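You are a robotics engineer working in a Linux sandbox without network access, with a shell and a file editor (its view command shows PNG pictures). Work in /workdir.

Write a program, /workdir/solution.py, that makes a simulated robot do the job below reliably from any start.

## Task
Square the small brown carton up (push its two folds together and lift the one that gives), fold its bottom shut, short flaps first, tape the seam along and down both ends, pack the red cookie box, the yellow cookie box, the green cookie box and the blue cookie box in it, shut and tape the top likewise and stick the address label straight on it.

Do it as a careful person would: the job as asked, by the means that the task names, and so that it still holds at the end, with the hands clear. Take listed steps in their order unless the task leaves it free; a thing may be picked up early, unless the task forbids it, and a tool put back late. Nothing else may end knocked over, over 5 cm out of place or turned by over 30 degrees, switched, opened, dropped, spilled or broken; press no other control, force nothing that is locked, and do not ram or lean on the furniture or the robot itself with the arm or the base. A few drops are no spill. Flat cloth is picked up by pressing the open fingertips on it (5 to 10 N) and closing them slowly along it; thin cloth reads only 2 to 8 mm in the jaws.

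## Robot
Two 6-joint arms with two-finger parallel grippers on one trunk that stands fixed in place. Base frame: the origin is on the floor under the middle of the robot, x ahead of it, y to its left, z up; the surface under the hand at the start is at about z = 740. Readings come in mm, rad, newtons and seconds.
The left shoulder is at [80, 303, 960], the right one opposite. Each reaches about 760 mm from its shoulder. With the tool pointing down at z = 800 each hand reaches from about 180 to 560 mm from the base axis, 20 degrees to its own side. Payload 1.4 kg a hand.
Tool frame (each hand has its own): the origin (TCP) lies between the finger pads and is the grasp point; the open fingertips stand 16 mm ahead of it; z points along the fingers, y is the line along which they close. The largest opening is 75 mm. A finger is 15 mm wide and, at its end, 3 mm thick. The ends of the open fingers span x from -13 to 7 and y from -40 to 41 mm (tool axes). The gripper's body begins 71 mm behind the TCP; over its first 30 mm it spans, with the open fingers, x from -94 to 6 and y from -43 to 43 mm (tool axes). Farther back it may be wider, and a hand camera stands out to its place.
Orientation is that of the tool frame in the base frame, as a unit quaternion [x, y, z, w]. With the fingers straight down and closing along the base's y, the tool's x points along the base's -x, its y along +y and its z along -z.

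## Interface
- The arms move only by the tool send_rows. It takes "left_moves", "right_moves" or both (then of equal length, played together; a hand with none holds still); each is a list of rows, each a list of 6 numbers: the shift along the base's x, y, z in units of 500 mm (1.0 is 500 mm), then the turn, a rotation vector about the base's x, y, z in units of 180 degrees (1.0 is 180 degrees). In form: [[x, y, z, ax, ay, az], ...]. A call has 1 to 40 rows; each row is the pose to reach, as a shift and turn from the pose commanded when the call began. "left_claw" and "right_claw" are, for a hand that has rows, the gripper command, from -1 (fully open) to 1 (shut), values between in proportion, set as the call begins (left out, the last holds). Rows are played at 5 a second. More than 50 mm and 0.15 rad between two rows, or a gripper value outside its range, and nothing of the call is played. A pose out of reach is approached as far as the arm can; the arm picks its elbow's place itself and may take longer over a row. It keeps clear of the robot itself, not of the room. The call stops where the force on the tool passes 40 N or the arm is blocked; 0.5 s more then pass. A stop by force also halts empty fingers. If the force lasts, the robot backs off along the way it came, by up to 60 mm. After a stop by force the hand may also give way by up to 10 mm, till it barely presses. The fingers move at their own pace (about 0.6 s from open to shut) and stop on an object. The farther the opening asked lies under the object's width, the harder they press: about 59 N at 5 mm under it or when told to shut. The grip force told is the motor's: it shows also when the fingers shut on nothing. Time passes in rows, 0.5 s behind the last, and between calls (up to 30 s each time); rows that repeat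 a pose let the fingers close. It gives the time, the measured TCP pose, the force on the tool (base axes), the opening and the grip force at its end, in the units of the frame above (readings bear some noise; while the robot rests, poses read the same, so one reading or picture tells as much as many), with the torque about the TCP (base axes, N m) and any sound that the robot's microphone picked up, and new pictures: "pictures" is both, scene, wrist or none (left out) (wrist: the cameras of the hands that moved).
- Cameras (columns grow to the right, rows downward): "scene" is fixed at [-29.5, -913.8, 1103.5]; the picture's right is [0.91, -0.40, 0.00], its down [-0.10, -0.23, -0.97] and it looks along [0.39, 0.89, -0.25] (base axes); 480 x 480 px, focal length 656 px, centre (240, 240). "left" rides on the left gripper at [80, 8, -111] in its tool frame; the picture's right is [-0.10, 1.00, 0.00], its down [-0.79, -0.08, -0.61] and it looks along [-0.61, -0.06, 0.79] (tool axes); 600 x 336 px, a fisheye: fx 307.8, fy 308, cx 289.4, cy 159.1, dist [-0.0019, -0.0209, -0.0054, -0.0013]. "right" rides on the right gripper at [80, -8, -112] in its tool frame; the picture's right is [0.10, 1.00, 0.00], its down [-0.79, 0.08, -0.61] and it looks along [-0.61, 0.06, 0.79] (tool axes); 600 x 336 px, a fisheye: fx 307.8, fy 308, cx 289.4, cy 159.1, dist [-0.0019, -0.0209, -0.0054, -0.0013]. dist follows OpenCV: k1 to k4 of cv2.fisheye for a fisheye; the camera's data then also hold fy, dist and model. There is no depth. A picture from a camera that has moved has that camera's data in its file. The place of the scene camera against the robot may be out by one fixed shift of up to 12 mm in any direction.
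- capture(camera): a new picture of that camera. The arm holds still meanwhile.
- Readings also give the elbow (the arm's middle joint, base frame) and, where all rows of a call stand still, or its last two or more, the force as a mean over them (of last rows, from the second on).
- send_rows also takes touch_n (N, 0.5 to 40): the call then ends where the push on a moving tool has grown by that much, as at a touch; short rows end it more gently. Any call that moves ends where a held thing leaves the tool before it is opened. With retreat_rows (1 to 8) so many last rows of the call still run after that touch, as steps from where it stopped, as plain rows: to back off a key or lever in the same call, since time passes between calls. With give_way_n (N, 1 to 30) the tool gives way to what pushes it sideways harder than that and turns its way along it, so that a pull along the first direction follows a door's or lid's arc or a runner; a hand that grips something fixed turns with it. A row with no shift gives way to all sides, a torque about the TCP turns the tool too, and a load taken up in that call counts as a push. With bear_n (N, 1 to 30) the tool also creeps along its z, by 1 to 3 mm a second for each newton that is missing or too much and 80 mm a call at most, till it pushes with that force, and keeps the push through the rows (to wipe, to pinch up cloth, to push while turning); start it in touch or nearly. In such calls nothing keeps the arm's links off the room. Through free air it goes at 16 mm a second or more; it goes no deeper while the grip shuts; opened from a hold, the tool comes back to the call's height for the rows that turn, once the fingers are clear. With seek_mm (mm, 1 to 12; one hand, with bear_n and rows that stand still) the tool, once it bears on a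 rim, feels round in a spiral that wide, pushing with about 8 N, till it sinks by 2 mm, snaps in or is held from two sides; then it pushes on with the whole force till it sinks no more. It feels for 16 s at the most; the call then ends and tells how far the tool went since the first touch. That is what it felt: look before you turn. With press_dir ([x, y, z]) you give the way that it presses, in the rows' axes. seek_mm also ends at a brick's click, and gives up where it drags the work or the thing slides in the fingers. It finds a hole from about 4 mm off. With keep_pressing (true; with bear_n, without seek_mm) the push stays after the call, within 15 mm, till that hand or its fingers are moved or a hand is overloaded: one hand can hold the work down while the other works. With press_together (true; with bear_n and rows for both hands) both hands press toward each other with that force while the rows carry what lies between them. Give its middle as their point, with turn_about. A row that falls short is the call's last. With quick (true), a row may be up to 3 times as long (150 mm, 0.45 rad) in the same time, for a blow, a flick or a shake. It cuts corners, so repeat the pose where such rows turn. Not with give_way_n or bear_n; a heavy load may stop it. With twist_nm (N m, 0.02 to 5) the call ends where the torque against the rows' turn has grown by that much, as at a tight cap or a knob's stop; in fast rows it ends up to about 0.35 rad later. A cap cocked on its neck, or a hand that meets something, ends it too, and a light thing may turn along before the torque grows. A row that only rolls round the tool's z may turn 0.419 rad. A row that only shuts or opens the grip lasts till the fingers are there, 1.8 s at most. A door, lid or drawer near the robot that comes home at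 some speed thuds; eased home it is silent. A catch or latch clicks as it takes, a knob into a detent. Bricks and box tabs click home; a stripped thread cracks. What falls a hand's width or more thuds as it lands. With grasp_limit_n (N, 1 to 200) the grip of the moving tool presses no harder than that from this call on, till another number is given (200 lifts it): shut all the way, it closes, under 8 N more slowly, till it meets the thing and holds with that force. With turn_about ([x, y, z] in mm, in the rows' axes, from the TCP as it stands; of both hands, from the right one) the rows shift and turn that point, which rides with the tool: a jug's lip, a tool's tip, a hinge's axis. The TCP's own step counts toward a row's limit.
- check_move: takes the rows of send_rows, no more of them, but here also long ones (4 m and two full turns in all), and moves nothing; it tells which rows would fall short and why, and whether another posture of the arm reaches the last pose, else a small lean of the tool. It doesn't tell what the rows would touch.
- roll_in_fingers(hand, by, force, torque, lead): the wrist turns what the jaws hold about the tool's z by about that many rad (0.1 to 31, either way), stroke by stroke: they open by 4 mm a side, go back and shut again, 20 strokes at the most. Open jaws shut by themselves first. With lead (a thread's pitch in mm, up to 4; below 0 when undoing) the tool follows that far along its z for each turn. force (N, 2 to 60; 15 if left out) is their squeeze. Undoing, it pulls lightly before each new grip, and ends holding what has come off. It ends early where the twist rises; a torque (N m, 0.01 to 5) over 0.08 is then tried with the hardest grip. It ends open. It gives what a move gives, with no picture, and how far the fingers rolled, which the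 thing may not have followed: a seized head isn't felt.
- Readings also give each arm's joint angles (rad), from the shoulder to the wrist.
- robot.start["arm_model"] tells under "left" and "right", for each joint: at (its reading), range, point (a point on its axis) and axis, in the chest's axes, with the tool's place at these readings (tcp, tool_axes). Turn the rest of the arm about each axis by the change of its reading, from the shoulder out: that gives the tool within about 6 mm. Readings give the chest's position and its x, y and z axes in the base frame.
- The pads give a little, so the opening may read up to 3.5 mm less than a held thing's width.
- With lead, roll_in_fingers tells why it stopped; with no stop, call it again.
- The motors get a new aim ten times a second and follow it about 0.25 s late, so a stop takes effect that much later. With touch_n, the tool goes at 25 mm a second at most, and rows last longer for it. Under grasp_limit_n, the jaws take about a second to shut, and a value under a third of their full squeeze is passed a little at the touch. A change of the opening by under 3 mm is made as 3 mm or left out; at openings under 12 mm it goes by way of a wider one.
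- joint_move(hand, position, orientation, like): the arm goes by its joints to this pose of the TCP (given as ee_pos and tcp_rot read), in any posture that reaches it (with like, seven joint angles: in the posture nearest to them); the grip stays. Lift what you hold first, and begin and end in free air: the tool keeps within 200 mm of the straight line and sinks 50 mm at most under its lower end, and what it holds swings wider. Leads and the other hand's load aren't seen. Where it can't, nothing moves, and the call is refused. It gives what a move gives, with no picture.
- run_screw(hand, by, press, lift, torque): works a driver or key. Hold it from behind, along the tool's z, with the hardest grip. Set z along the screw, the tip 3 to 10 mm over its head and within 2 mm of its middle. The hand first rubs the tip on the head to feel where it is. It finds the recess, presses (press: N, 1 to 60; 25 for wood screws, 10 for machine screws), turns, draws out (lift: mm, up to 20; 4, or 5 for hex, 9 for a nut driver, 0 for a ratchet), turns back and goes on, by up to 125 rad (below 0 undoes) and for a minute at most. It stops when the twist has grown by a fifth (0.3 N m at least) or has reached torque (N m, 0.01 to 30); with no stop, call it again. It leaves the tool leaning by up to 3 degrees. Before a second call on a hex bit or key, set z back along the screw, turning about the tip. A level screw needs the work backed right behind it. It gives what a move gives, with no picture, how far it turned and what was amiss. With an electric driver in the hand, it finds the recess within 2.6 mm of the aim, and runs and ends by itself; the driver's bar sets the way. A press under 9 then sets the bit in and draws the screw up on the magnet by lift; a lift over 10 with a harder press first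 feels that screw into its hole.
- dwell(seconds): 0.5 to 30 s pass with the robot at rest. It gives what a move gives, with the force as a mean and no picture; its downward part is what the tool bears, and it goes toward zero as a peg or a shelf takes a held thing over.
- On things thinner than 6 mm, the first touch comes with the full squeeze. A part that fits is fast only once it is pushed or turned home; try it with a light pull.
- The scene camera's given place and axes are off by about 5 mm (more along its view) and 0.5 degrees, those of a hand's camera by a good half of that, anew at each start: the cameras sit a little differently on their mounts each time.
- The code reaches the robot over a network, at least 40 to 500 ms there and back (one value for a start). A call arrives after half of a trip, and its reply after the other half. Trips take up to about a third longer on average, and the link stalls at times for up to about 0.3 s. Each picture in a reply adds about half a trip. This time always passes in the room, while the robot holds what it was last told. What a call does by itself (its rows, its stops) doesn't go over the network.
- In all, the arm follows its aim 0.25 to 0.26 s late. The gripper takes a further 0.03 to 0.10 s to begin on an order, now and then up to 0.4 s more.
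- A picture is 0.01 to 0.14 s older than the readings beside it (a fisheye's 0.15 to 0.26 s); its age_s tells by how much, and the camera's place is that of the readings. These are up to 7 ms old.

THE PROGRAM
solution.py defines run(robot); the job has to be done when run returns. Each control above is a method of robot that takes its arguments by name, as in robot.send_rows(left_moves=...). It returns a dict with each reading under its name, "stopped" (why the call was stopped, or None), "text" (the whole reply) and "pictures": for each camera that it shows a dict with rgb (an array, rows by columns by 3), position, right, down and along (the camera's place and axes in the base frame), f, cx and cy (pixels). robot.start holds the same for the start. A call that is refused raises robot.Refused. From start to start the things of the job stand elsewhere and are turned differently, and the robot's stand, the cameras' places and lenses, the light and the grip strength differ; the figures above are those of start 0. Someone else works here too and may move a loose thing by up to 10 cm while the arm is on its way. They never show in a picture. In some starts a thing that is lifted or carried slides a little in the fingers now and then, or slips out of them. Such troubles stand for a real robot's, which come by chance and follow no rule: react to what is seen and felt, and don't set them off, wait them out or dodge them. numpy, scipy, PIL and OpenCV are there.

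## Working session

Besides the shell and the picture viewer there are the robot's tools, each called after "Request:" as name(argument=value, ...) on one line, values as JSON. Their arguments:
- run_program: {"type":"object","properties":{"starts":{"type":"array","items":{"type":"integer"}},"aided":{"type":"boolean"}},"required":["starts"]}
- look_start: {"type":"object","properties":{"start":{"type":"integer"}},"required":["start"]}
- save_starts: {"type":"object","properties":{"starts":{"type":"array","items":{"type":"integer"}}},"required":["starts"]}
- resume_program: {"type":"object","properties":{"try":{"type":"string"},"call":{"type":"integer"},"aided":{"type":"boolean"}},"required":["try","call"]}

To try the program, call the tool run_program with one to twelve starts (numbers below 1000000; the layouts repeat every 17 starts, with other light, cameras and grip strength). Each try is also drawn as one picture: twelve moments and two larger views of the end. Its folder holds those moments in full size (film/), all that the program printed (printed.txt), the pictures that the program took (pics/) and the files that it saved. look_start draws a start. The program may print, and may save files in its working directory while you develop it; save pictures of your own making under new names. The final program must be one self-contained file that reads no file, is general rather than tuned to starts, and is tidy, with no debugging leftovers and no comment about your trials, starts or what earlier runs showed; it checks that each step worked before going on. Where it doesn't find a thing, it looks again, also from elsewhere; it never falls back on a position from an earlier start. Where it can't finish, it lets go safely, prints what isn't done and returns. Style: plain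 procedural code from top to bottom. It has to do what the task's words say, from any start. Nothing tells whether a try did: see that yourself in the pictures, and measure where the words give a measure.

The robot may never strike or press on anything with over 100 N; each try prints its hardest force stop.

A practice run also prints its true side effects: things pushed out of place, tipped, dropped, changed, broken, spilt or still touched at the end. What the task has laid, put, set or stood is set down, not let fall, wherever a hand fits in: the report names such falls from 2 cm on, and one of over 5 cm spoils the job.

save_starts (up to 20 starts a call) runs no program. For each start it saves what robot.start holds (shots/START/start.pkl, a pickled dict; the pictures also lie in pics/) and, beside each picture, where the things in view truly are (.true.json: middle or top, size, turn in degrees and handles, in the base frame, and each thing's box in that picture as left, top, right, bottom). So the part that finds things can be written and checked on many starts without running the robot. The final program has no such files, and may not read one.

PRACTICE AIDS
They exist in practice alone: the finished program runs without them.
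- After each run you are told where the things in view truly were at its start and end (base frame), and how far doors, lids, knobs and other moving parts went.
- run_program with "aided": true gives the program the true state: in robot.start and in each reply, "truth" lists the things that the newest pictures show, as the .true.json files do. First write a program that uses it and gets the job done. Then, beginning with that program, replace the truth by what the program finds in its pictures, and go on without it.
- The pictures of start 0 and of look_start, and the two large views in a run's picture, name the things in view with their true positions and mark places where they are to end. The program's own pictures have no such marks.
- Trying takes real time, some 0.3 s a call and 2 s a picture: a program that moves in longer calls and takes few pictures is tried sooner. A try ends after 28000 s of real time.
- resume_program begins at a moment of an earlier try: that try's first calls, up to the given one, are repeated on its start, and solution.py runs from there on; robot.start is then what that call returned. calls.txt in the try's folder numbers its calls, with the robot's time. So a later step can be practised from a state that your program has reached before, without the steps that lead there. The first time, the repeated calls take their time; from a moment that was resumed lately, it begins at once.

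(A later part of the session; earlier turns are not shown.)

Request:
run_program(starts=[0,1,3,6,7,9,10,13], aided=true)

```text
start 0: the program ran to its end; ended at 345 s after 172 calls; force stops 0; side effects: none; picture: runs/145_start0/film.png
truly, at the start (base frame, mm): small brown carton middle [350.0, 84.0, 741.0], turned -99.0 degrees; red cookie box middle [305.0, 311.0, 759.0], turned -77.0 degrees; small brown carton inside top [306.0, 91.0, 818.0], turned -99.0 degrees; yellow cookie box middle [413.0, 425.0, 759.0], turned -144.0 degrees; green cookie box middle [437.0, 292.0, 759.0], turned -54.0 degrees; blue cookie box middle [534.0, 454.0, 759.0], turned 179.0 degrees; address label middle [371.0, -434.0, 815.0], turned -90.0 degrees; small brown carton back bottom flap middle [239.0, -50.0, 750.0], turned to 0.0 degrees (shut 90.0, open 0.0); small brown carton back wall middle [326.0, -64.0, 750.0], turned to 178.0 degrees (shut 90.0, open 0.0); small brown carton right wall middle [322.0, -89.0, 744.0], turned to 2.0 degrees (shut 90.0, open 0.0); small brown carton front bottom flap middle [263.0, 98.0, 741.0], turned to 0.0 degrees (shut 90.0, open 0.0); small brown carton left bottom flap middle [271.0, 122.0, 748.0], turned to 0.0 degrees (shut 90.0, open 0.0); small brown carton left wall middle [354.0, 108.0, 748.0], turned to 2.0 degrees (shut 90.0, open 0.0); small brown carton back top flap middle [413.0, -78.0, 750.0], turned to 0.0 degrees (shut 90.0, open 0.0); small brown carton right top flap middle [405.0, -103.0, 744.0], turned to -0.0 degrees (shut 90.0, open 0.0); small brown carton front top flap middle [437.0, 70.0, 741.0], turned to 0.0 degrees (shut 90.0, open 0.0)
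truly, at the end (base frame, mm): red cookie box middle [260.0, 341.0, 759.0], turned -70.0 degrees; small brown carton inside top [299.0, 108.0, 818.0], turned -98.0 degrees; yellow cookie box middle [410.0, 462.0, 759.0], turned -149.0 degrees; green cookie box middle [455.0, 295.0, 759.0], turned -59.0 degrees; blue cookie box middle [495.0, 405.0, 759.0], turned -66.0 degrees; address label middle [371.0, -434.0, 815.0], turned -90.0 degrees; small brown carton front bottom flap middle [256.0, 114.0, 742.0], turned to 0.3 degrees (shut 90.0, open 0.0); small brown carton left wall middle [347.0, 127.0, 748.0], turned to 2.0 degrees (shut 90.0, open 0.0); small brown carton left bottom flap middle [263.0, 138.0, 747.0], turned to 0.1 degrees (shut 90.0, open 0.0); small brown carton back wall middle [324.0, -46.0, 750.0], turned to 178.0 degrees (shut 90.0, open 0.0); small brown carton back bottom flap middle [237.0, -35.0, 750.0], turned to 0.1 degrees (shut 90.0, open 0.0); small brown carton right wall middle [320.0, -71.0, 744.0], turned to 2.0 degrees (shut 90.0, open 0.0); small brown carton front top flap middle [431.0, 91.0, 742.0], turned to 0.3 degrees (shut 90.0, open 0.0); small brown carton left top flap middle [431.0, 116.0, 748.0], turned to -0.3 degrees (shut 90.0, open 0.0); small brown carton back top flap middle [411.0, -58.0, 751.0], turned to -0.8 degrees (shut 90.0, open 0.0); small brown carton right top flap middle [404.0, -82.0, 745.0], turned to 0.7 degrees (shut 90.0, open 0.0)
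truly, parts that move: small brown carton back bottom flap turns from 90 (shut) to 0 (open) degrees: 0 at the start, 0 to 0.1 on the way, 0.1 at the end; small brown carton back wall turns from 90 (shut) to 0 (open) degrees: 178 at the start, 178 to 178 on the way, 178 at the end; small brown carton right wall turns from 90 (shut) to 0 (open) degrees: 2 at the start, 2 to 2 on the way, 2 at the end; small brown carton front bottom flap turns from 90 (shut) to 0 (open) degrees: 0 at the start, 0 to 0.3 on the way, 0.3 at the end; small brown carton left bottom flap turns from 90 (shut) to 0 (open) degrees: 0 at the start, 0 to 0.1 on the way, 0.1 at the end; small brown carton left wall turns from 90 (shut) to 0 (open) degrees: 2 at the start, 2 to 2 on the way, 2 at the end; small brown carton back top flap turns from 90 (shut) to 0 (open) degrees: 0 at the start, -0.8 to 0 on the way, -0.8 at the end; small brown carton right top flap turns from 90 (shut) to 0 (open) degrees: -0 at the start, -0 to 0.7 on the way, 0.7 at the end
OK to 1 # 64
FAIL 1 # 172 the gun was not found

start 1: the program ran to its end; ended at 313 s after 161 calls; force stops 0; side effects: none; picture: runs/145_start1/film.png
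truly, at the start (base frame, mm): small brown carton middle [412.0, 87.0, 741.0], turned -90.0 degrees; red cookie box middle [355.0, 397.0, 759.0], turned 170.0 degrees; small brown carton inside top [368.0, 88.0, 818.0], turned -90.0 degrees; yellow cookie box middle [361.0, 302.0, 759.0], turned 106.0 degrees; green cookie box middle [568.0, 343.0, 759.0], turned 70.0 degrees; blue cookie box middle [588.0, 241.0, 759.0], turned -162.0 degrees; address label middle [493.0, -393.0, 815.0], turned -90.0 degrees; small brown carton back bottom flap middle [323.0, -62.0, 750.0], turned to 0.0 degrees (shut 90.0, open 0.0); small brown carton front bottom flap middle [324.0, 88.0, 741.0], turned to 0.0 degrees (shut 90.0, open 0.0); small brown carton back wall middle [411.0, -63.0, 750.0], turned to 178.0 degrees (shut 90.0, open 0.0); small brown carton left bottom flap middle [328.0, 113.0, 748.0], turned to 0.0 degrees (shut 90.0, open 0.0); small brown carton left wall middle [412.0, 112.0, 748.0], turned to 2.0 degrees (shut 90.0, open 0.0); small brown carton back top flap middle [499.0, -63.0, 750.0], turned to 0.0 degrees (shut 90.0, open 0.0); small brown carton front top flap middle [500.0, 87.0, 741.0], turned to 0.0 degrees (shut 90.0, open 0.0); small brown carton left top flap middle [497.0, 112.0, 748.0], turned to 0.0 degrees (shut 90.0, open 0.0); red tape gun middle [418.0, -269.0, 769.0], turned 10.0 degrees
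truly, at the end (base frame, mm): red cookie box middle [380.0, 418.0, 759.0], turned -177.0 degrees; small brown carton inside top [366.0, 108.0, 818.0], turned -93.0 degrees; yellow cookie box middle [361.0, 302.0, 759.0], turned 106.0 degrees; green cookie box middle [564.0, 340.0, 759.0], turned 95.0 degrees; blue cookie box middle [486.0, 449.0, 759.0], turned -85.0 degrees; address label middle [493.0, -394.0, 815.0], turned -91.0 degrees; red tape gun middle [557.0, -290.0, 767.0], turned 162.0 degrees; label feeder middle [519.0, -394.0, 777.0], turned -91.0 degrees; carton leaflet middle [760.0, -1.0, 873.0], turned -91.0 degrees; small brown carton back top flap middle [492.0, -48.0, 750.0], turned to 0.0 degrees (shut 90.0, open 0.0); small brown carton back wall middle [404.0, -44.0, 750.0], turned to 178.0 degrees (shut 90.0, open 0.0)
truly, parts that move: small brown carton back bottom flap turns from 90 (shut) to 0 (open) degrees: 0 at the start, 0 to 0 on the way, 0 at the end; small brown carton front bottom flap turns from 90 (shut) to 0 (open) degrees: 0 at the start, 0 to 0 on the way, -0 at the end; small brown carton back wall turns from 90 (shut) to 0 (open) degrees: 178 at the start, 178 to 178 on the way, 178 at the end; small brown carton left bottom flap turns from 90 (shut) to 0 (open) degrees: 0 at the start, 0 to 0 on the way, 0 at the end; small brown carton left wall turns from 90 (shut) to 0 (open) degrees: 2 at the start, 2 to 2 on the way, 2 at the end; small brown carton back top flap turns from 90 (shut) to 0 (open) degrees: 0 at the start, 0 to 0 on the way, 0 at the end; small brown carton front top flap turns from 90 (shut) to 0 (open) degrees: 0 at the start, 0 to 0 on the way, -0 at the end; small brown carton left top flap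 turns from 90 (shut) to 0 (open) degrees: 0 at the start, 0 to 0 on the way, 0 at the end
OK to 1 # 64
FAIL 1 # 161 the gun was not found

start 3: the program ran to its end; ended at 340 s after 166 calls; force stops 0; side effects: none; picture: runs/145_start3/film.png
truly, at the start (base frame, mm): small brown carton middle [326.0, 75.0, 741.0], turned -86.0 degrees; red cookie box middle [322.0, 368.0, 759.0], turned -81.0 degrees; small brown carton inside top [281.0, 72.0, 818.0], turned -86.0 degrees; yellow cookie box middle [338.0, 258.0, 759.0], turned -169.0 degrees; green cookie box middle [434.0, 375.0, 759.0], turned -44.0 degrees; blue cookie box middle [499.0, 221.0, 759.0], turned -153.0 degrees; address label middle [442.0, -398.0, 815.0], turned -86.0 degrees; small brown carton back bottom flap middle [248.0, -80.0, 750.0], turned to 0.0 degrees (shut 90.0, open 0.0); small brown carton back wall middle [336.0, -75.0, 750.0], turned to 178.0 degrees (shut 90.0, open 0.0); small brown carton front bottom flap middle [238.0, 69.0, 741.0], turned to 0.0 degrees (shut 90.0, open 0.0); small brown carton left bottom flap middle [240.0, 95.0, 748.0], turned to 0.0 degrees (shut 90.0, open 0.0); small brown carton left wall middle [324.0, 100.0, 748.0], turned to 2.0 degrees (shut 90.0, open 0.0); small brown carton right bottom flap middle [253.0, -105.0, 744.0], turned to -0.0 degrees (shut 90.0, open 0.0); small brown carton right wall middle [337.0, -100.0, 744.0], turned to 2.0 degrees (shut 90.0, open 0.0); small brown carton back top flap middle [423.0, -69.0, 750.0], turned to 0.0 degrees (shut 90.0, open 0.0); small brown carton front top flap middle [414.0, 81.0, 741.0], turned to 0.0 degrees (shut 90.0, open 0.0)
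truly, at the end (base frame, mm): small brown carton middle [324.0, 85.0, 741.0], turned -87.0 degrees; red cookie box middle [322.0, 368.0, 759.0], turned -81.0 degrees; small brown carton inside top [280.0, 82.0, 818.0], turned -87.0 degrees; yellow cookie box middle [391.0, 278.0, 759.0], turned -152.0 degrees; green cookie box middle [446.0, 386.0, 759.0], turned -9.0 degrees; blue cookie box middle [509.0, 222.0, 759.0], turned -125.0 degrees; address label middle [442.0, -398.0, 815.0], turned -86.0 degrees; small brown carton left wall middle [323.0, 110.0, 748.0], turned to 2.0 degrees (shut 90.0, open 0.0); small brown carton left bottom flap middle [239.0, 104.0, 747.0], turned to 0.3 degrees (shut 90.0, open 0.0); small brown carton left top flap middle [407.0, 115.0, 747.0], turned to 0.3 degrees (shut 90.0, open 0.0); small brown carton front bottom flap middle [237.0, 79.0, 742.0], turned to 0.1 degrees (shut 90.0, open 0.0); small brown carton front top flap middle [412.0, 90.0, 742.0], turned to 0.1 degrees (shut 90.0, open 0.0); small brown carton back wall middle [333.0, -65.0, 750.0], turned to 178.0 degrees (shut 90.0, open 0.0); small brown carton back bottom flap middle [246.0, -70.0, 750.0], turned to 0.2 degrees (shut 90.0, open 0.0); small brown carton back top flap middle [421.0, -60.0, 750.0], turned to 0.2 degrees (shut 90.0, open 0.0); small brown carton right wall middle [335.0, -90.0, 744.0], turned to 2.0 degrees (shut 90.0, open 0.0)
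truly, parts that move: small brown carton back bottom flap turns from 90 (shut) to 0 (open) degrees: 0 at the start, 0 to 0.2 on the way, 0.2 at the end; small brown carton back wall turns from 90 (shut) to 0 (open) degrees: 178 at the start, 178 to 178 on the way, 178 at the end; small brown carton front bottom flap turns from 90 (shut) to 0 (open) degrees: 0 at the start, 0 to 0.1 on the way, 0.1 at the end; small brown carton left bottom flap turns from 90 (shut) to 0 (open) degrees: 0 at the start, 0 to 0.3 on the way, 0.3 at the end; small brown carton left wall turns from 90 (shut) to 0 (open) degrees: 2 at the start, 2 to 2 on the way, 2 at the end; small brown carton right bottom flap turns from 90 (shut) to 0 (open) degrees: -0 at the start, -0 to -0 on the way, 0 at the end; small brown carton right wall turns from 90 (shut) to 0 (open) degrees: 2 at the start, 2 to 2 on the way, 2 at the end; small brown carton back top flap turns from 90 (shut) to 0 (open) degrees: 0 at the start, 0 to 0.2 on the way, 0.2 at the end
OK to 1 # 64
FAIL 1 # 166 the gun was not found

start 6: the program ran to its end; ended at 330 s after 155 calls; force stops 0; side effects: none; picture: runs/145_start6/film.png
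truly, at the start (base frame, mm): small brown carton middle [434.0, 146.0, 741.0], turned -87.0 degrees; red cookie box middle [251.0, 297.0, 759.0], turned -131.0 degrees; small brown carton inside top [389.0, 144.0, 818.0], turned -87.0 degrees; yellow cookie box middle [368.0, 337.0, 759.0], turned -101.0 degrees; green cookie box middle [305.0, 485.0, 759.0], turned 66.0 degrees; blue cookie box middle [510.0, 350.0, 759.0], turned -75.0 degrees; address label middle [523.0, -371.0, 815.0], turned -87.0 degrees; small brown carton back bottom flap middle [353.0, -8.0, 750.0], turned to 0.0 degrees (shut 90.0, open 0.0); small brown carton front bottom flap middle [346.0, 141.0, 741.0], turned to 0.0 degrees (shut 90.0, open 0.0); small brown carton back wall middle [441.0, -4.0, 750.0], turned to 178.0 degrees (shut 90.0, open 0.0); small brown carton left bottom flap middle [348.0, 167.0, 748.0], turned to 0.0 degrees (shut 90.0, open 0.0); small brown carton left wall middle [432.0, 171.0, 748.0], turned to 2.0 degrees (shut 90.0, open 0.0); small brown carton back top flap middle [529.0, 0.0, 750.0], turned to 0.0 degrees (shut 90.0, open 0.0); red tape gun middle [401.0, -223.0, 769.0], turned 18.0 degrees; small brown carton front top flap middle [521.0, 150.0, 741.0], turned to 0.0 degrees (shut 90.0, open 0.0); small brown carton left top flap middle [517.0, 175.0, 748.0], turned to 0.0 degrees (shut 90.0, open 0.0)
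truly, at the end (base frame, mm): red cookie box middle [274.0, 344.0, 759.0], turned -100.0 degrees; small brown carton inside top [389.0, 144.0, 818.0], turned -87.0 degrees; yellow cookie box middle [368.0, 337.0, 759.0], turned -101.0 degrees; green cookie box middle [302.0, 509.0, 759.0], turned 37.0 degrees; blue cookie box middle [523.0, 312.0, 759.0], turned -95.0 degrees; address label middle [523.0, -371.0, 815.0], turned -87.0 degrees; small brown carton left bottom flap middle [348.0, 167.0, 748.0], turned to 0.0 degrees (shut 90.0, open 0.0); small brown carton front bottom flap middle [346.0, 141.0, 741.0], turned to 0.0 degrees (shut 90.0, open 0.0); small brown carton left wall middle [432.0, 171.0, 748.0], turned to 2.0 degrees (shut 90.0, open 0.0); small brown carton back bottom flap middle [353.0, -8.0, 750.0], turned to 0.0 degrees (shut 90.0, open 0.0); small brown carton left top flap middle [517.0, 175.0, 748.0], turned to 0.0 degrees (shut 90.0, open 0.0); small brown carton back wall middle [441.0, -4.0, 750.0], turned to 178.0 degrees (shut 90.0, open 0.0); small brown carton front top flap middle [521.0, 150.0, 741.0], turned to 0.0 degrees (shut 90.0, open 0.0); small brown carton back top flap middle [529.0, 0.0, 750.0], turned to 0.0 degrees (shut 90.0, open 0.0); carton leaflet middle [700.0, 164.0, 873.0], turned -86.0 degrees
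truly, parts that move: small brown carton back bottom flap turns from 90 (shut) to 0 (open) degrees: 0 at the start, 0 to 0 on the way, 0 at the end; small brown carton front bottom flap turns from 90 (shut) to 0 (open) degrees: 0 at the start, 0 to 0 on the way, 0 at the end; small brown carton back wall turns from 90 (shut) to 0 (open) degrees: 178 at the start, 178 to 178 on the way, 178 at the end; small brown carton left bottom flap turns from 90 (shut) to 0 (open) degrees: 0 at the start, 0 to 0 on the way, 0 at the end; small brown carton left wall turns from 90 (shut) to 0 (open) degrees: 2 at the start, 2 to 2 on the way, 2 at the end; small brown carton back top flap turns from 90 (shut) to 0 (open) degrees: 0 at the start, 0 to 0 on the way, 0 at the end; small brown carton front top flap turns from 90 (shut) to 0 (open) degrees: 0 at the start, 0 to 0 on the way, 0 at the end; small brown carton left top flap turns from 90 (shut) to 0 (open) degrees: 0 at the start, 0 to 0 on the way, 0 at the end
OK to 1 # 64
FAIL 1 # 155 the gun was not found

start 7: the program ran to its end; ended at 301 s after 149 calls; force stops 0; side effects: none; picture: runs/145_start7/film.png
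truly, at the start (base frame, mm): small brown carton middle [285.0, 96.0, 741.0], turned -95.0 degrees; red cookie box middle [230.0, 405.0, 759.0], turned -48.0 degrees; small brown carton inside top [241.0, 100.0, 818.0], turned -95.0 degrees; yellow cookie box middle [247.0, 292.0, 759.0], turned -172.0 degrees; green cookie box middle [467.0, 402.0, 759.0], turned 163.0 degrees; blue cookie box middle [483.0, 228.0, 759.0], turned 123.0 degrees; address label middle [501.0, -419.0, 815.0], turned -78.0 degrees; small brown carton back wall middle [272.0, -54.0, 750.0], turned to 178.0 degrees (shut 90.0, open 0.0); small brown carton left wall middle [287.0, 121.0, 748.0], turned to 2.0 degrees (shut 90.0, open 0.0); small brown carton back bottom flap middle [184.0, -46.0, 750.0], turned to 0.0 degrees (shut 90.0, open 0.0); small brown carton front bottom flap middle [197.0, 103.0, 741.0], turned to 0.0 degrees (shut 90.0, open 0.0); small brown carton left bottom flap middle [203.0, 128.0, 748.0], turned to 0.0 degrees (shut 90.0, open 0.0); small brown carton back top flap middle [359.0, -61.0, 750.0], turned to 0.0 degrees (shut 90.0, open 0.0); small brown carton front top flap middle [373.0, 88.0, 741.0], turned to 0.0 degrees (shut 90.0, open 0.0); small brown carton left top flap middle [371.0, 113.0, 748.0], turned to 0.0 degrees (shut 90.0, open 0.0); red tape gun middle [357.0, -254.0, 769.0], turned 12.0 degrees
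truly, at the end (base frame, mm): red cookie box middle [230.0, 405.0, 759.0], turned -48.0 degrees; small brown carton inside top [241.0, 106.0, 822.0], turned -96.0 degrees; yellow cookie box middle [262.0, 315.0, 759.0], turned -175.0 degrees; green cookie box middle [489.0, 420.0, 759.0], turned 172.0 degrees; blue cookie box middle [495.0, 190.0, 759.0], turned 111.0 degrees; address label middle [501.0, -419.0, 815.0], turned -78.0 degrees; small brown carton back wall middle [269.0, -45.0, 748.0], turned to 178.0 degrees (shut 90.0, open 0.0); small brown carton back bottom flap middle [182.0, -36.0, 749.0], turned to -0.6 degrees (shut 90.0, open 0.0); small brown carton back top flap middle [357.0, -55.0, 748.0], turned to 0.4 degrees (shut 90.0, open 0.0); small brown carton left wall middle [289.0, 129.0, 752.0], turned to 2.0 degrees (shut 90.0, open 0.0); small brown carton front top flap middle [373.0, 94.0, 745.0], turned to 0.7 degrees (shut 90.0, open 0.0); small brown carton front bottom flap middle [199.0, 114.0, 745.0], turned to -0.2 degrees (shut 90.0, open 0.0); small brown carton left top flap middle [373.0, 119.0, 752.0], turned to -0.6 degrees (shut 90.0, open 0.0); small brown carton left bottom flap middle [205.0, 138.0, 752.0], turned to 0.6 degrees (shut 90.0, open 0.0); red tape gun middle [407.0, -250.0, 790.0], turned -78.0 degrees; carton leaflet middle [676.0, -30.0, 873.0], turned -92.0 degrees
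truly, parts that move: small brown carton back wall turns from 90 (shut) to 0 (open) degrees: 178 at the start, 178 to 178 on the way, 178 at the end; small brown carton left wall turns from 90 (shut) to 0 (open) degrees: 2 at the start, 2 to 2 on the way, 2 at the end; small brown carton back bottom flap turns from 90 (shut) to 0 (open) degrees: 0 at the start, -0.6 to 0 on the way, -0.6 at the end; small brown carton front bottom flap turns from 90 (shut) to 0 (open) degrees: 0 at the start, -0.2 to 0 on the way, -0.2 at the end; small brown carton left bottom flap turns from 90 (shut) to 0 (open) degrees: 0 at the start, 0 to 0.6 on the way, 0.6 at the end; small brown carton back top flap turns from 90 (shut) to 0 (open) degrees: 0 at the start, 0 to 0.4 on the way, 0.4 at the end; small brown carton front top flap turns from 90 (shut) to 0 (open) degrees: 0 at the start, 0 to 0.7 on the way, 0.7 at the end; small brown carton left top flap turns from 90 (shut) to 0 (open) degrees: 0 at the start, -0.6 to 0 on the way, -0.6 at the end
OK to 1 # 64
FAIL 1 # 149 the gun was not found

start 9: the program ran to its end; ended at 403 s after 176 calls; force stops 0; side effects: none; picture: runs/145_start9/film.png
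truly, at the start (base frame, mm): small brown carton middle [252.0, 149.0, 741.0], turned -69.0 degrees; red cookie box middle [446.0, 135.0, 759.0], turned -79.0 degrees; small brown carton inside top [210.0, 133.0, 818.0], turned -69.0 degrees; yellow cookie box middle [372.0, 458.0, 759.0], turned 85.0 degrees; green cookie box middle [231.0, 376.0, 759.0], turned 103.0 degrees; blue cookie box middle [443.0, 349.0, 759.0], turned -116.0 degrees; address label middle [517.0, -407.0, 815.0], turned -87.0 degrees; small brown carton back wall middle [305.0, 8.0, 750.0], turned to 178.0 degrees (shut 90.0, open 0.0); small brown carton back bottom flap middle [222.0, -22.0, 750.0], turned to 0.0 degrees (shut 90.0, open 0.0); small brown carton back top flap middle [387.0, 39.0, 750.0], turned to 0.0 degrees (shut 90.0, open 0.0); small brown carton front bottom flap middle [170.0, 118.0, 741.0], turned to 0.0 degrees (shut 90.0, open 0.0); small brown carton left wall middle [243.0, 172.0, 748.0], turned to 2.0 degrees (shut 90.0, open 0.0); small brown carton left bottom flap middle [164.0, 143.0, 748.0], turned to 0.0 degrees (shut 90.0, open 0.0); small brown carton left top flap middle [322.0, 202.0, 748.0], turned to 0.0 degrees (shut 90.0, open 0.0); small brown carton front top flap middle [334.0, 180.0, 741.0], turned to 0.0 degrees (shut 90.0, open 0.0); red tape gun middle [422.0, -230.0, 769.0], turned 8.0 degrees
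truly, at the end (base frame, mm): red cookie box middle [448.0, 151.0, 759.0], turned -123.0 degrees; small brown carton inside top [210.0, 133.0, 818.0], turned -69.0 degrees; yellow cookie box middle [372.0, 458.0, 759.0], turned 85.0 degrees; green cookie box middle [231.0, 376.0, 759.0], turned 103.0 degrees; blue cookie box middle [460.0, 388.0, 759.0], turned -167.0 degrees; address label middle [517.0, -407.0, 815.0], turned -87.0 degrees; small brown carton back wall middle [305.0, 8.0, 750.0], turned to 178.0 degrees (shut 90.0, open 0.0); small brown carton back bottom flap middle [222.0, -22.0, 750.0], turned to 0.0 degrees (shut 90.0, open 0.0); small brown carton back top flap middle [387.0, 39.0, 750.0], turned to 0.0 degrees (shut 90.0, open 0.0); small brown carton left wall middle [243.0, 172.0, 748.0], turned to 2.0 degrees (shut 90.0, open 0.0); small brown carton front bottom flap middle [170.0, 118.0, 741.0], turned to 0.0 degrees (shut 90.0, open 0.0); small brown carton front top flap middle [334.0, 180.0, 741.0], turned to 0.0 degrees (shut 90.0, open 0.0); small brown carton left bottom flap middle [164.0, 143.0, 748.0], turned to 0.0 degrees (shut 90.0, open 0.0); small brown carton left top flap middle [322.0, 202.0, 748.0], turned to 0.0 degrees (shut 90.0, open 0.0); carton leaflet middle [713.0, 125.0, 873.0], turned -92.0 degrees; red tape gun middle [460.0, -319.0, 767.0], turned -156.0 degrees
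truly, parts that move: small brown carton back wall turns from 90 (shut) to 0 (open) degrees: 178 at the start, 178 to 178 on the way, 178 at the end; small brown carton back bottom flap turns from 90 (shut) to 0 (open) degrees: 0 at the start, 0 to 0 on the way, 0 at the end; small brown carton back top flap turns from 90 (shut) to 0 (open) degrees: 0 at the start, 0 to 0 on the way, 0 at the end; small brown carton front bottom flap turns from 90 (shut) to 0 (open) degrees: 0 at the start, 0 to 0 on the way, 0 at the end; small brown carton left wall turns from 90 (shut) to 0 (open) degrees: 2 at the start, 2 to 2 on the way, 2 at the end; small brown carton left bottom flap turns from 90 (shut) to 0 (open) degrees: 0 at the start, 0 to 0 on the way, 0 at the end; small brown carton left top flap turns from 90 (shut) to 0 (open) degrees: 0 at the start, 0 to 0 on the way, 0 at the end; small brown carton front top flap turns from 90 (shut) to 0 (open) degrees: 0 at the start, 0 to 0 on the way, 0 at the end
OK to 1 # 64
FAIL 1 # 176 the gun was not found

start 10: the program ran to its end; ended at 287 s after 137 calls; force stops 0; side effects: none; picture: runs/145_start10/film.png
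truly, at the start (base frame, mm): small brown carton middle [260.0, 84.0, 741.0], turned -86.0 degrees; red cookie box middle [291.0, 331.0, 759.0], turned -126.0 degrees; small brown carton inside top [216.0, 81.0, 818.0], turned -86.0 degrees; yellow cookie box middle [413.0, 270.0, 759.0], turned 12.0 degrees; green cookie box middle [478.0, 423.0, 759.0], turned 8.0 degrees; blue cookie box middle [320.0, 503.0, 759.0], turned -155.0 degrees; address label middle [465.0, -407.0, 815.0], turned -97.0 degrees; small brown carton back wall middle [271.0, -65.0, 750.0], turned to 178.0 degrees (shut 90.0, open 0.0); small brown carton left wall middle [259.0, 110.0, 748.0], turned to 2.0 degrees (shut 90.0, open 0.0); small brown carton back top flap middle [359.0, -59.0, 750.0], turned to 0.0 degrees (shut 90.0, open 0.0); small brown carton back bottom flap middle [183.0, -71.0, 750.0], turned to 0.0 degrees (shut 90.0, open 0.0); small brown carton front top flap middle [348.0, 91.0, 741.0], turned to 0.0 degrees (shut 90.0, open 0.0); small brown carton left top flap middle [343.0, 116.0, 748.0], turned to 0.0 degrees (shut 90.0, open 0.0); small brown carton front bottom flap middle [173.0, 78.0, 741.0], turned to 0.0 degrees (shut 90.0, open 0.0); small brown carton left bottom flap middle [174.0, 103.0, 748.0], turned to 0.0 degrees (shut 90.0, open 0.0); red tape gun middle [339.0, -252.0, 769.0], turned 4.0 degrees
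truly, at the end (base frame, mm): red cookie box middle [291.0, 331.0, 759.0], turned -126.0 degrees; small brown carton inside top [204.0, 86.0, 818.0], turned -82.0 degrees; yellow cookie box middle [416.0, 333.0, 759.0], turned 56.0 degrees; green cookie box middle [478.0, 423.0, 759.0], turned 8.0 degrees; blue cookie box middle [340.0, 504.0, 759.0], turned -165.0 degrees; address label middle [465.0, -407.0, 815.0], turned -97.0 degrees; small brown carton left wall middle [245.0, 117.0, 748.0], turned to 2.0 degrees (shut 90.0, open 0.0); small brown carton left bottom flap middle [161.0, 105.0, 747.0], turned to 0.4 degrees (shut 90.0, open 0.0); small brown carton left top flap middle [328.0, 128.0, 747.0], turned to 0.3 degrees (shut 90.0, open 0.0); small brown carton front bottom flap middle [161.0, 80.0, 742.0], turned to -0.0 degrees (shut 90.0, open 0.0); small brown carton front top flap middle [335.0, 103.0, 741.0], turned to 0.0 degrees (shut 90.0, open 0.0); small brown carton back wall middle [268.0, -57.0, 750.0], turned to 178.0 degrees (shut 90.0, open 0.0); small brown carton back bottom flap middle [181.0, -69.0, 750.0], turned to 0.4 degrees (shut 90.0, open 0.0); small brown carton back top flap middle [355.0, -45.0, 750.0], turned to 0.5 degrees (shut 90.0, open 0.0)
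truly, parts that move: small brown carton back wall turns from 90 (shut) to 0 (open) degrees: 178 at the start, 178 to 178 on the way, 178 at the end; small brown carton left wall turns from 90 (shut) to 0 (open) degrees: 2 at the start, 2 to 2 on the way, 2 at the end; small brown carton back top flap turns from 90 (shut) to 0 (open) degrees: 0 at the start, 0 to 0.5 on the way, 0.5 at the end; small brown carton back bottom flap turns from 90 (shut) to 0 (open) degrees: 0 at the start, 0 to 0.4 on the way, 0.4 at the end; small brown carton front top flap turns from 90 (shut) to 0 (open) degrees: 0 at the start, 0 to 0 on the way, 0 at the end; small brown carton left top flap turns from 90 (shut) to 0 (open) degrees: 0 at the start, 0 to 0.3 on the way, 0.3 at the end; small brown carton front bottom flap turns from 90 (shut) to 0 (open) degrees: 0 at the start, 0 to 0 on the way, -0 at the end; small brown carton left bottom flap turns from 90 (shut) to 0 (open) degrees: 0 at the start, 0 to 0.4 on the way, 0.4 at the end
OK to 1 # 64
FAIL 1 # 137 the gun was not found

start 13: the program ran to its end; ended at 310 s after 149 calls; force stops 0; side effects: none; picture: runs/145_start13/film.png
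truly, at the start (base frame, mm): small brown carton middle [306.0, 25.0, 741.0], turned -93.0 degrees; red cookie box middle [293.0, 355.0, 759.0], turned -42.0 degrees; small brown carton inside top [261.0, 28.0, 818.0], turned -93.0 degrees; yellow cookie box middle [232.0, 238.0, 759.0], turned 28.0 degrees; green cookie box middle [424.0, 297.0, 759.0], turned 36.0 degrees; blue cookie box middle [438.0, 177.0, 759.0], turned 68.0 degrees; address label middle [369.0, -458.0, 815.0], turned -93.0 degrees; small brown carton back wall middle [299.0, -124.0, 750.0], turned to 178.0 degrees (shut 90.0, open 0.0); small brown carton back bottom flap middle [211.0, -120.0, 750.0], turned to 0.0 degrees (shut 90.0, open 0.0); small brown carton front bottom flap middle [218.0, 30.0, 741.0], turned to 0.0 degrees (shut 90.0, open 0.0); small brown carton left wall middle [307.0, 51.0, 748.0], turned to 2.0 degrees (shut 90.0, open 0.0); small brown carton left bottom flap middle [223.0, 55.0, 748.0], turned to 0.0 degrees (shut 90.0, open 0.0); small brown carton back top flap middle [387.0, -128.0, 750.0], turned to 0.0 degrees (shut 90.0, open 0.0); small brown carton front top flap middle [394.0, 21.0, 741.0], turned to 0.0 degrees (shut 90.0, open 0.0); small brown carton left top flap middle [392.0, 47.0, 748.0], turned to 0.0 degrees (shut 90.0, open 0.0); red tape gun middle [298.0, -331.0, 769.0], turned 7.0 degrees
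truly, at the end (base frame, mm): small brown carton middle [269.0, 79.0, 741.0], turned -81.0 degrees; red cookie box middle [300.0, 337.0, 759.0], turned -31.0 degrees; small brown carton inside top [225.0, 73.0, 818.0], turned -81.0 degrees; yellow cookie box middle [232.0, 238.0, 759.0], turned 28.0 degrees; green cookie box middle [428.0, 288.0, 759.0], turned -41.0 degrees; blue cookie box middle [456.0, 199.0, 759.0], turned 97.0 degrees; address label middle [369.0, -458.0, 815.0], turned -93.0 degrees; small brown carton left wall middle [265.0, 104.0, 748.0], turned to 2.0 degrees (shut 90.0, open 0.0); small brown carton back wall middle [291.0, -69.0, 750.0], turned to 178.0 degrees (shut 90.0, open 0.0); small brown carton front top flap middle [356.0, 93.0, 742.0], turned to 0.2 degrees (shut 90.0, open 0.0); small brown carton left top flap middle [349.0, 117.0, 748.0], turned to -0.0 degrees (shut 90.0, open 0.0); small brown carton front bottom flap middle [182.0, 66.0, 742.0], turned to 0.1 degrees (shut 90.0, open 0.0); small brown carton back top flap middle [378.0, -56.0, 750.0], turned to -0.2 degrees (shut 90.0, open 0.0); small brown carton left bottom flap middle [182.0, 92.0, 747.0], turned to 0.3 degrees (shut 90.0, open 0.0); small brown carton back bottom flap middle [205.0, -82.0, 750.0], turned to 0.3 degrees (shut 90.0, open 0.0); carton leaflet middle [659.0, -76.0, 873.0], turned -90.0 degrees
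truly, parts that move: small brown carton back wall turns from 90 (shut) to 0 (open) degrees: 178 at the start, 178 to 178 on the way, 178 at the end; small brown carton back bottom flap turns from 90 (shut) to 0 (open) degrees: 0 at the start, 0 to 0.3 on the way, 0.3 at the end; small brown carton front bottom flap turns from 90 (shut) to 0 (open) degrees: 0 at the start, 0 to 0.1 on the way, 0.1 at the end; small brown carton left wall turns from 90 (shut) to 0 (open) degrees: 2 at the start, 2 to 2 on the way, 2 at the end; small brown carton left bottom flap turns from 90 (shut) to 0 (open) degrees: 0 at the start, 0 to 0.3 on the way, 0.3 at the end; small brown carton back top flap turns from 90 (shut) to 0 (open) degrees: 0 at the start, -0.2 to 0.2 on the way, -0.2 at the end; small brown carton front top flap turns from 90 (shut) to 0 (open) degrees: 0 at the start, 0 to 0.2 on the way, 0.2 at the end; small brown carton left top flap turns from 90 (shut) to 0 (open) degrees: 0 at the start, 0 to 0 on the way, -0 at the end
OK to 1 # 64
FAIL 1 # 149 the gun was not found
```

```bash
cd /workdir; for f in runs/145_*; do echo $f; grep -h "DROPPED\|RECOVERED\|LOST\|FAIL\|drawn\|Error" $f/log.txt | cut -c1-110; done
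```

```text
runs/145_start0
#77 DROPPED red 38 [260. 341. 759.] y-70.0 t0
#77 RECOVERED red 38 [260. 341. 759.] y-70.0 t0
#90 DROPPED yellow 38 [410. 462. 759.] y-149.0 t0
#90 RECOVERED yellow 38 [410. 462. 759.] y-149.0 t0
#103 DROPPED green 38 [455. 295. 759.] y-59.0 t0
#103 RECOVERED green 38 [455. 295. 759.] y-59.0 t0
#116 DROPPED blue 38 [535. 485. 759.] y161.0 t0
#127 RECOVERED blue 38 [495. 405. 759.] y-66.0 t0
#172 FAIL the gun was not found ['probe', '__exit__', 'gun_may_slip', 'sight']
runs/145_start1
#77 DROPPED red 38 [380. 418. 759.] y-177.0 t0
#77 RECOVERED red 38 [380. 418. 759.] y-177.0 t0
#78 LOST yellow  [361. 302. 759.] y106.0 t0
#91 DROPPED green 38 [564. 340. 759.] y95.0 t0
#91 RECOVERED green 38 [564. 340. 759.] y95.0 t0
#104 DROPPED blue 38 [611. 245. 759.] y-146.0 t0
#115 RECOVERED blue 38 [486. 449. 759.] y-85.0 t0
#161 FAIL the gun was not found ['probe', '__exit__', 'gun_may_slip', 'sight']
runs/145_start10
#65 LOST red  [291. 331. 759.] y-126.0 t0
#78 DROPPED yellow 38 [416. 333. 759.] y56.0 t0
#78 RECOVERED yellow 38 [416. 333. 759.] y56.0 t0
#79 LOST green  [478. 423. 759.] y8.0 t0
#92 DROPPED blue 38 [340. 504. 759.] y-165.0 t0
#92 RECOVERED blue 38 [340. 504. 759.] y-165.0 t0
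#137 FAIL the gun was not found ['probe', '__exit__', 'gun_may_slip', 'sight']
runs/145_start13
#77 DROPPED red 38 [300. 337. 759.] y-31.0 t0
#77 RECOVERED red 38 [300. 337. 759.] y-31.0 t0
#78 LOST yellow  [232. 238. 759.] y28.0 t0
#91 DROPPED green 38 [429. 286. 759.] y-42.0 t0
#91 RECOVERED green 38 [429. 286. 759.] y-42.0 t0
#104 DROPPED blue 38 [456. 199. 759.] y97.0 t0
#104 RECOVERED blue 38 [456. 199. 759.] y97.0 t0
#149 FAIL the gun was not found ['probe', '__exit__', 'gun_may_slip', 'sight']
runs/145_start3
#65 LOST red  [322. 368. 759.] y-81.0 t0
#78 DROPPED yellow 38 [363. 298. 759.] y-152.0 t0
#88 drawn [391. 278. 759.] y-152.0 t0
#93 RECOVERED yellow 38 [391. 278. 759.] y-152.0 t0
#106 DROPPED green 38 [446. 386. 759.] y-9.0 t0
#106 RECOVERED green 38 [446. 386. 759.] y-9.0 t0
#119 DROPPED blue 38 [509. 222. 759.] y-125.0 t0
#119 RECOVERED blue 38 [509. 222. 759.] y-125.0 t0
#146 GUN DROPPED [526.7 -242.5 -110.5] [496. -213. 789.] y-125.0 t90
#166 FAIL the gun was not found ['probe', 'take_gun', 'sight']
runs/145_start6
#77 DROPPED red 38 [274. 344. 759.] y-100.0 t0
#77 RECOVERED red 38 [274. 344. 759.] y-100.0 t0
#78 LOST yellow  [368. 337. 759.] y-101.0 t0
#91 DROPPED green 38 [302. 509. 759.] y37.0 t0
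#96 LOST green the green is out of reach [302. 509. 759.] y37.0 t0
#110 DROPPED blue 38 [523. 312. 759.] y-95.0 t0
#110 RECOVERED blue 38 [523. 312. 759.] y-95.0 t0
#155 FAIL the gun was not found ['probe', '__exit__', 'gun_may_slip', 'sight']
runs/145_start7
#65 LOST red  [230. 405. 759.] y-48.0 t0
#78 DROPPED yellow 38 [262. 315. 759.] y-175.0 t0
#78 RECOVERED yellow 38 [262. 315. 759.] y-175.0 t0
#91 DROPPED green 38 [489. 420. 759.] y172.0 t0
#91 RECOVERED green 38 [489. 420. 759.] y172.0 t0
#104 DROPPED blue 38 [495. 190. 759.] y111.0 t0
#104 RECOVERED blue 38 [495. 190. 759.] y111.0 t0
#149 FAIL the gun was not found ['probe', '__exit__', 'gun_may_slip', 'sight']
runs/145_start9
#77 DROPPED red 38 [448. 151. 759.] y-123.0 t0
#77 RECOVERED red 38 [448. 151. 759.] y-123.0 t0
#78 LOST yellow  [372. 458. 759.] y85.0 t0
#91 DROPPED blue 38 [460. 388. 759.] y-167.0 t0
#91 RECOVERED blue 38 [460. 388. 759.] y-167.0 t0
#132 GUN DROPPED [424.2 -343.5 56.6] [425. -343. 769.] y57.0 t0
#176 FAIL the gun was not found ['probe', '__exit__', 'gun_may_slip', 'sight']
```

```bash
cd /workdir && ls && ls m dev tools && wc -l m/*.py
```

```text
dev
m
pics
runs
shots
solution.py
src
start0
tools
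view
dev:
d1.py
dev.py
off.py
p.py
sim.py
stubs.py

m:
a_geo.py
b_arm.py
c_eye.py
d_find.py
e_pose.py
f_cookie.py
g_open.py
h_flaps.py
i_tape.py
j_pack.py
k_label.py
z_run.py

tools:
b.py
cal1.py
cal2.py
cal3.py
camfit.py
crack.py
e.py
ed.py
end
fin
folds.py
gunview.py
held.py
iks.py
iks2.py
l
lay.py
mk.py
mont.py
o
s
sq.py
top.py
tr.py
v.py
z.py
  203 m/a_geo.py
  273 m/b_arm.py
  223 m/c_eye.py
  229 m/d_find.py
   57 m/e_pose.py
  179 m/f_cookie.py
  174 m/g_open.py
  178 m/h_flaps.py
  362 m/i_tape.py
   92 m/j_pack.py
   96 m/k_label.py
   32 m/z_run.py
 2098 total
```

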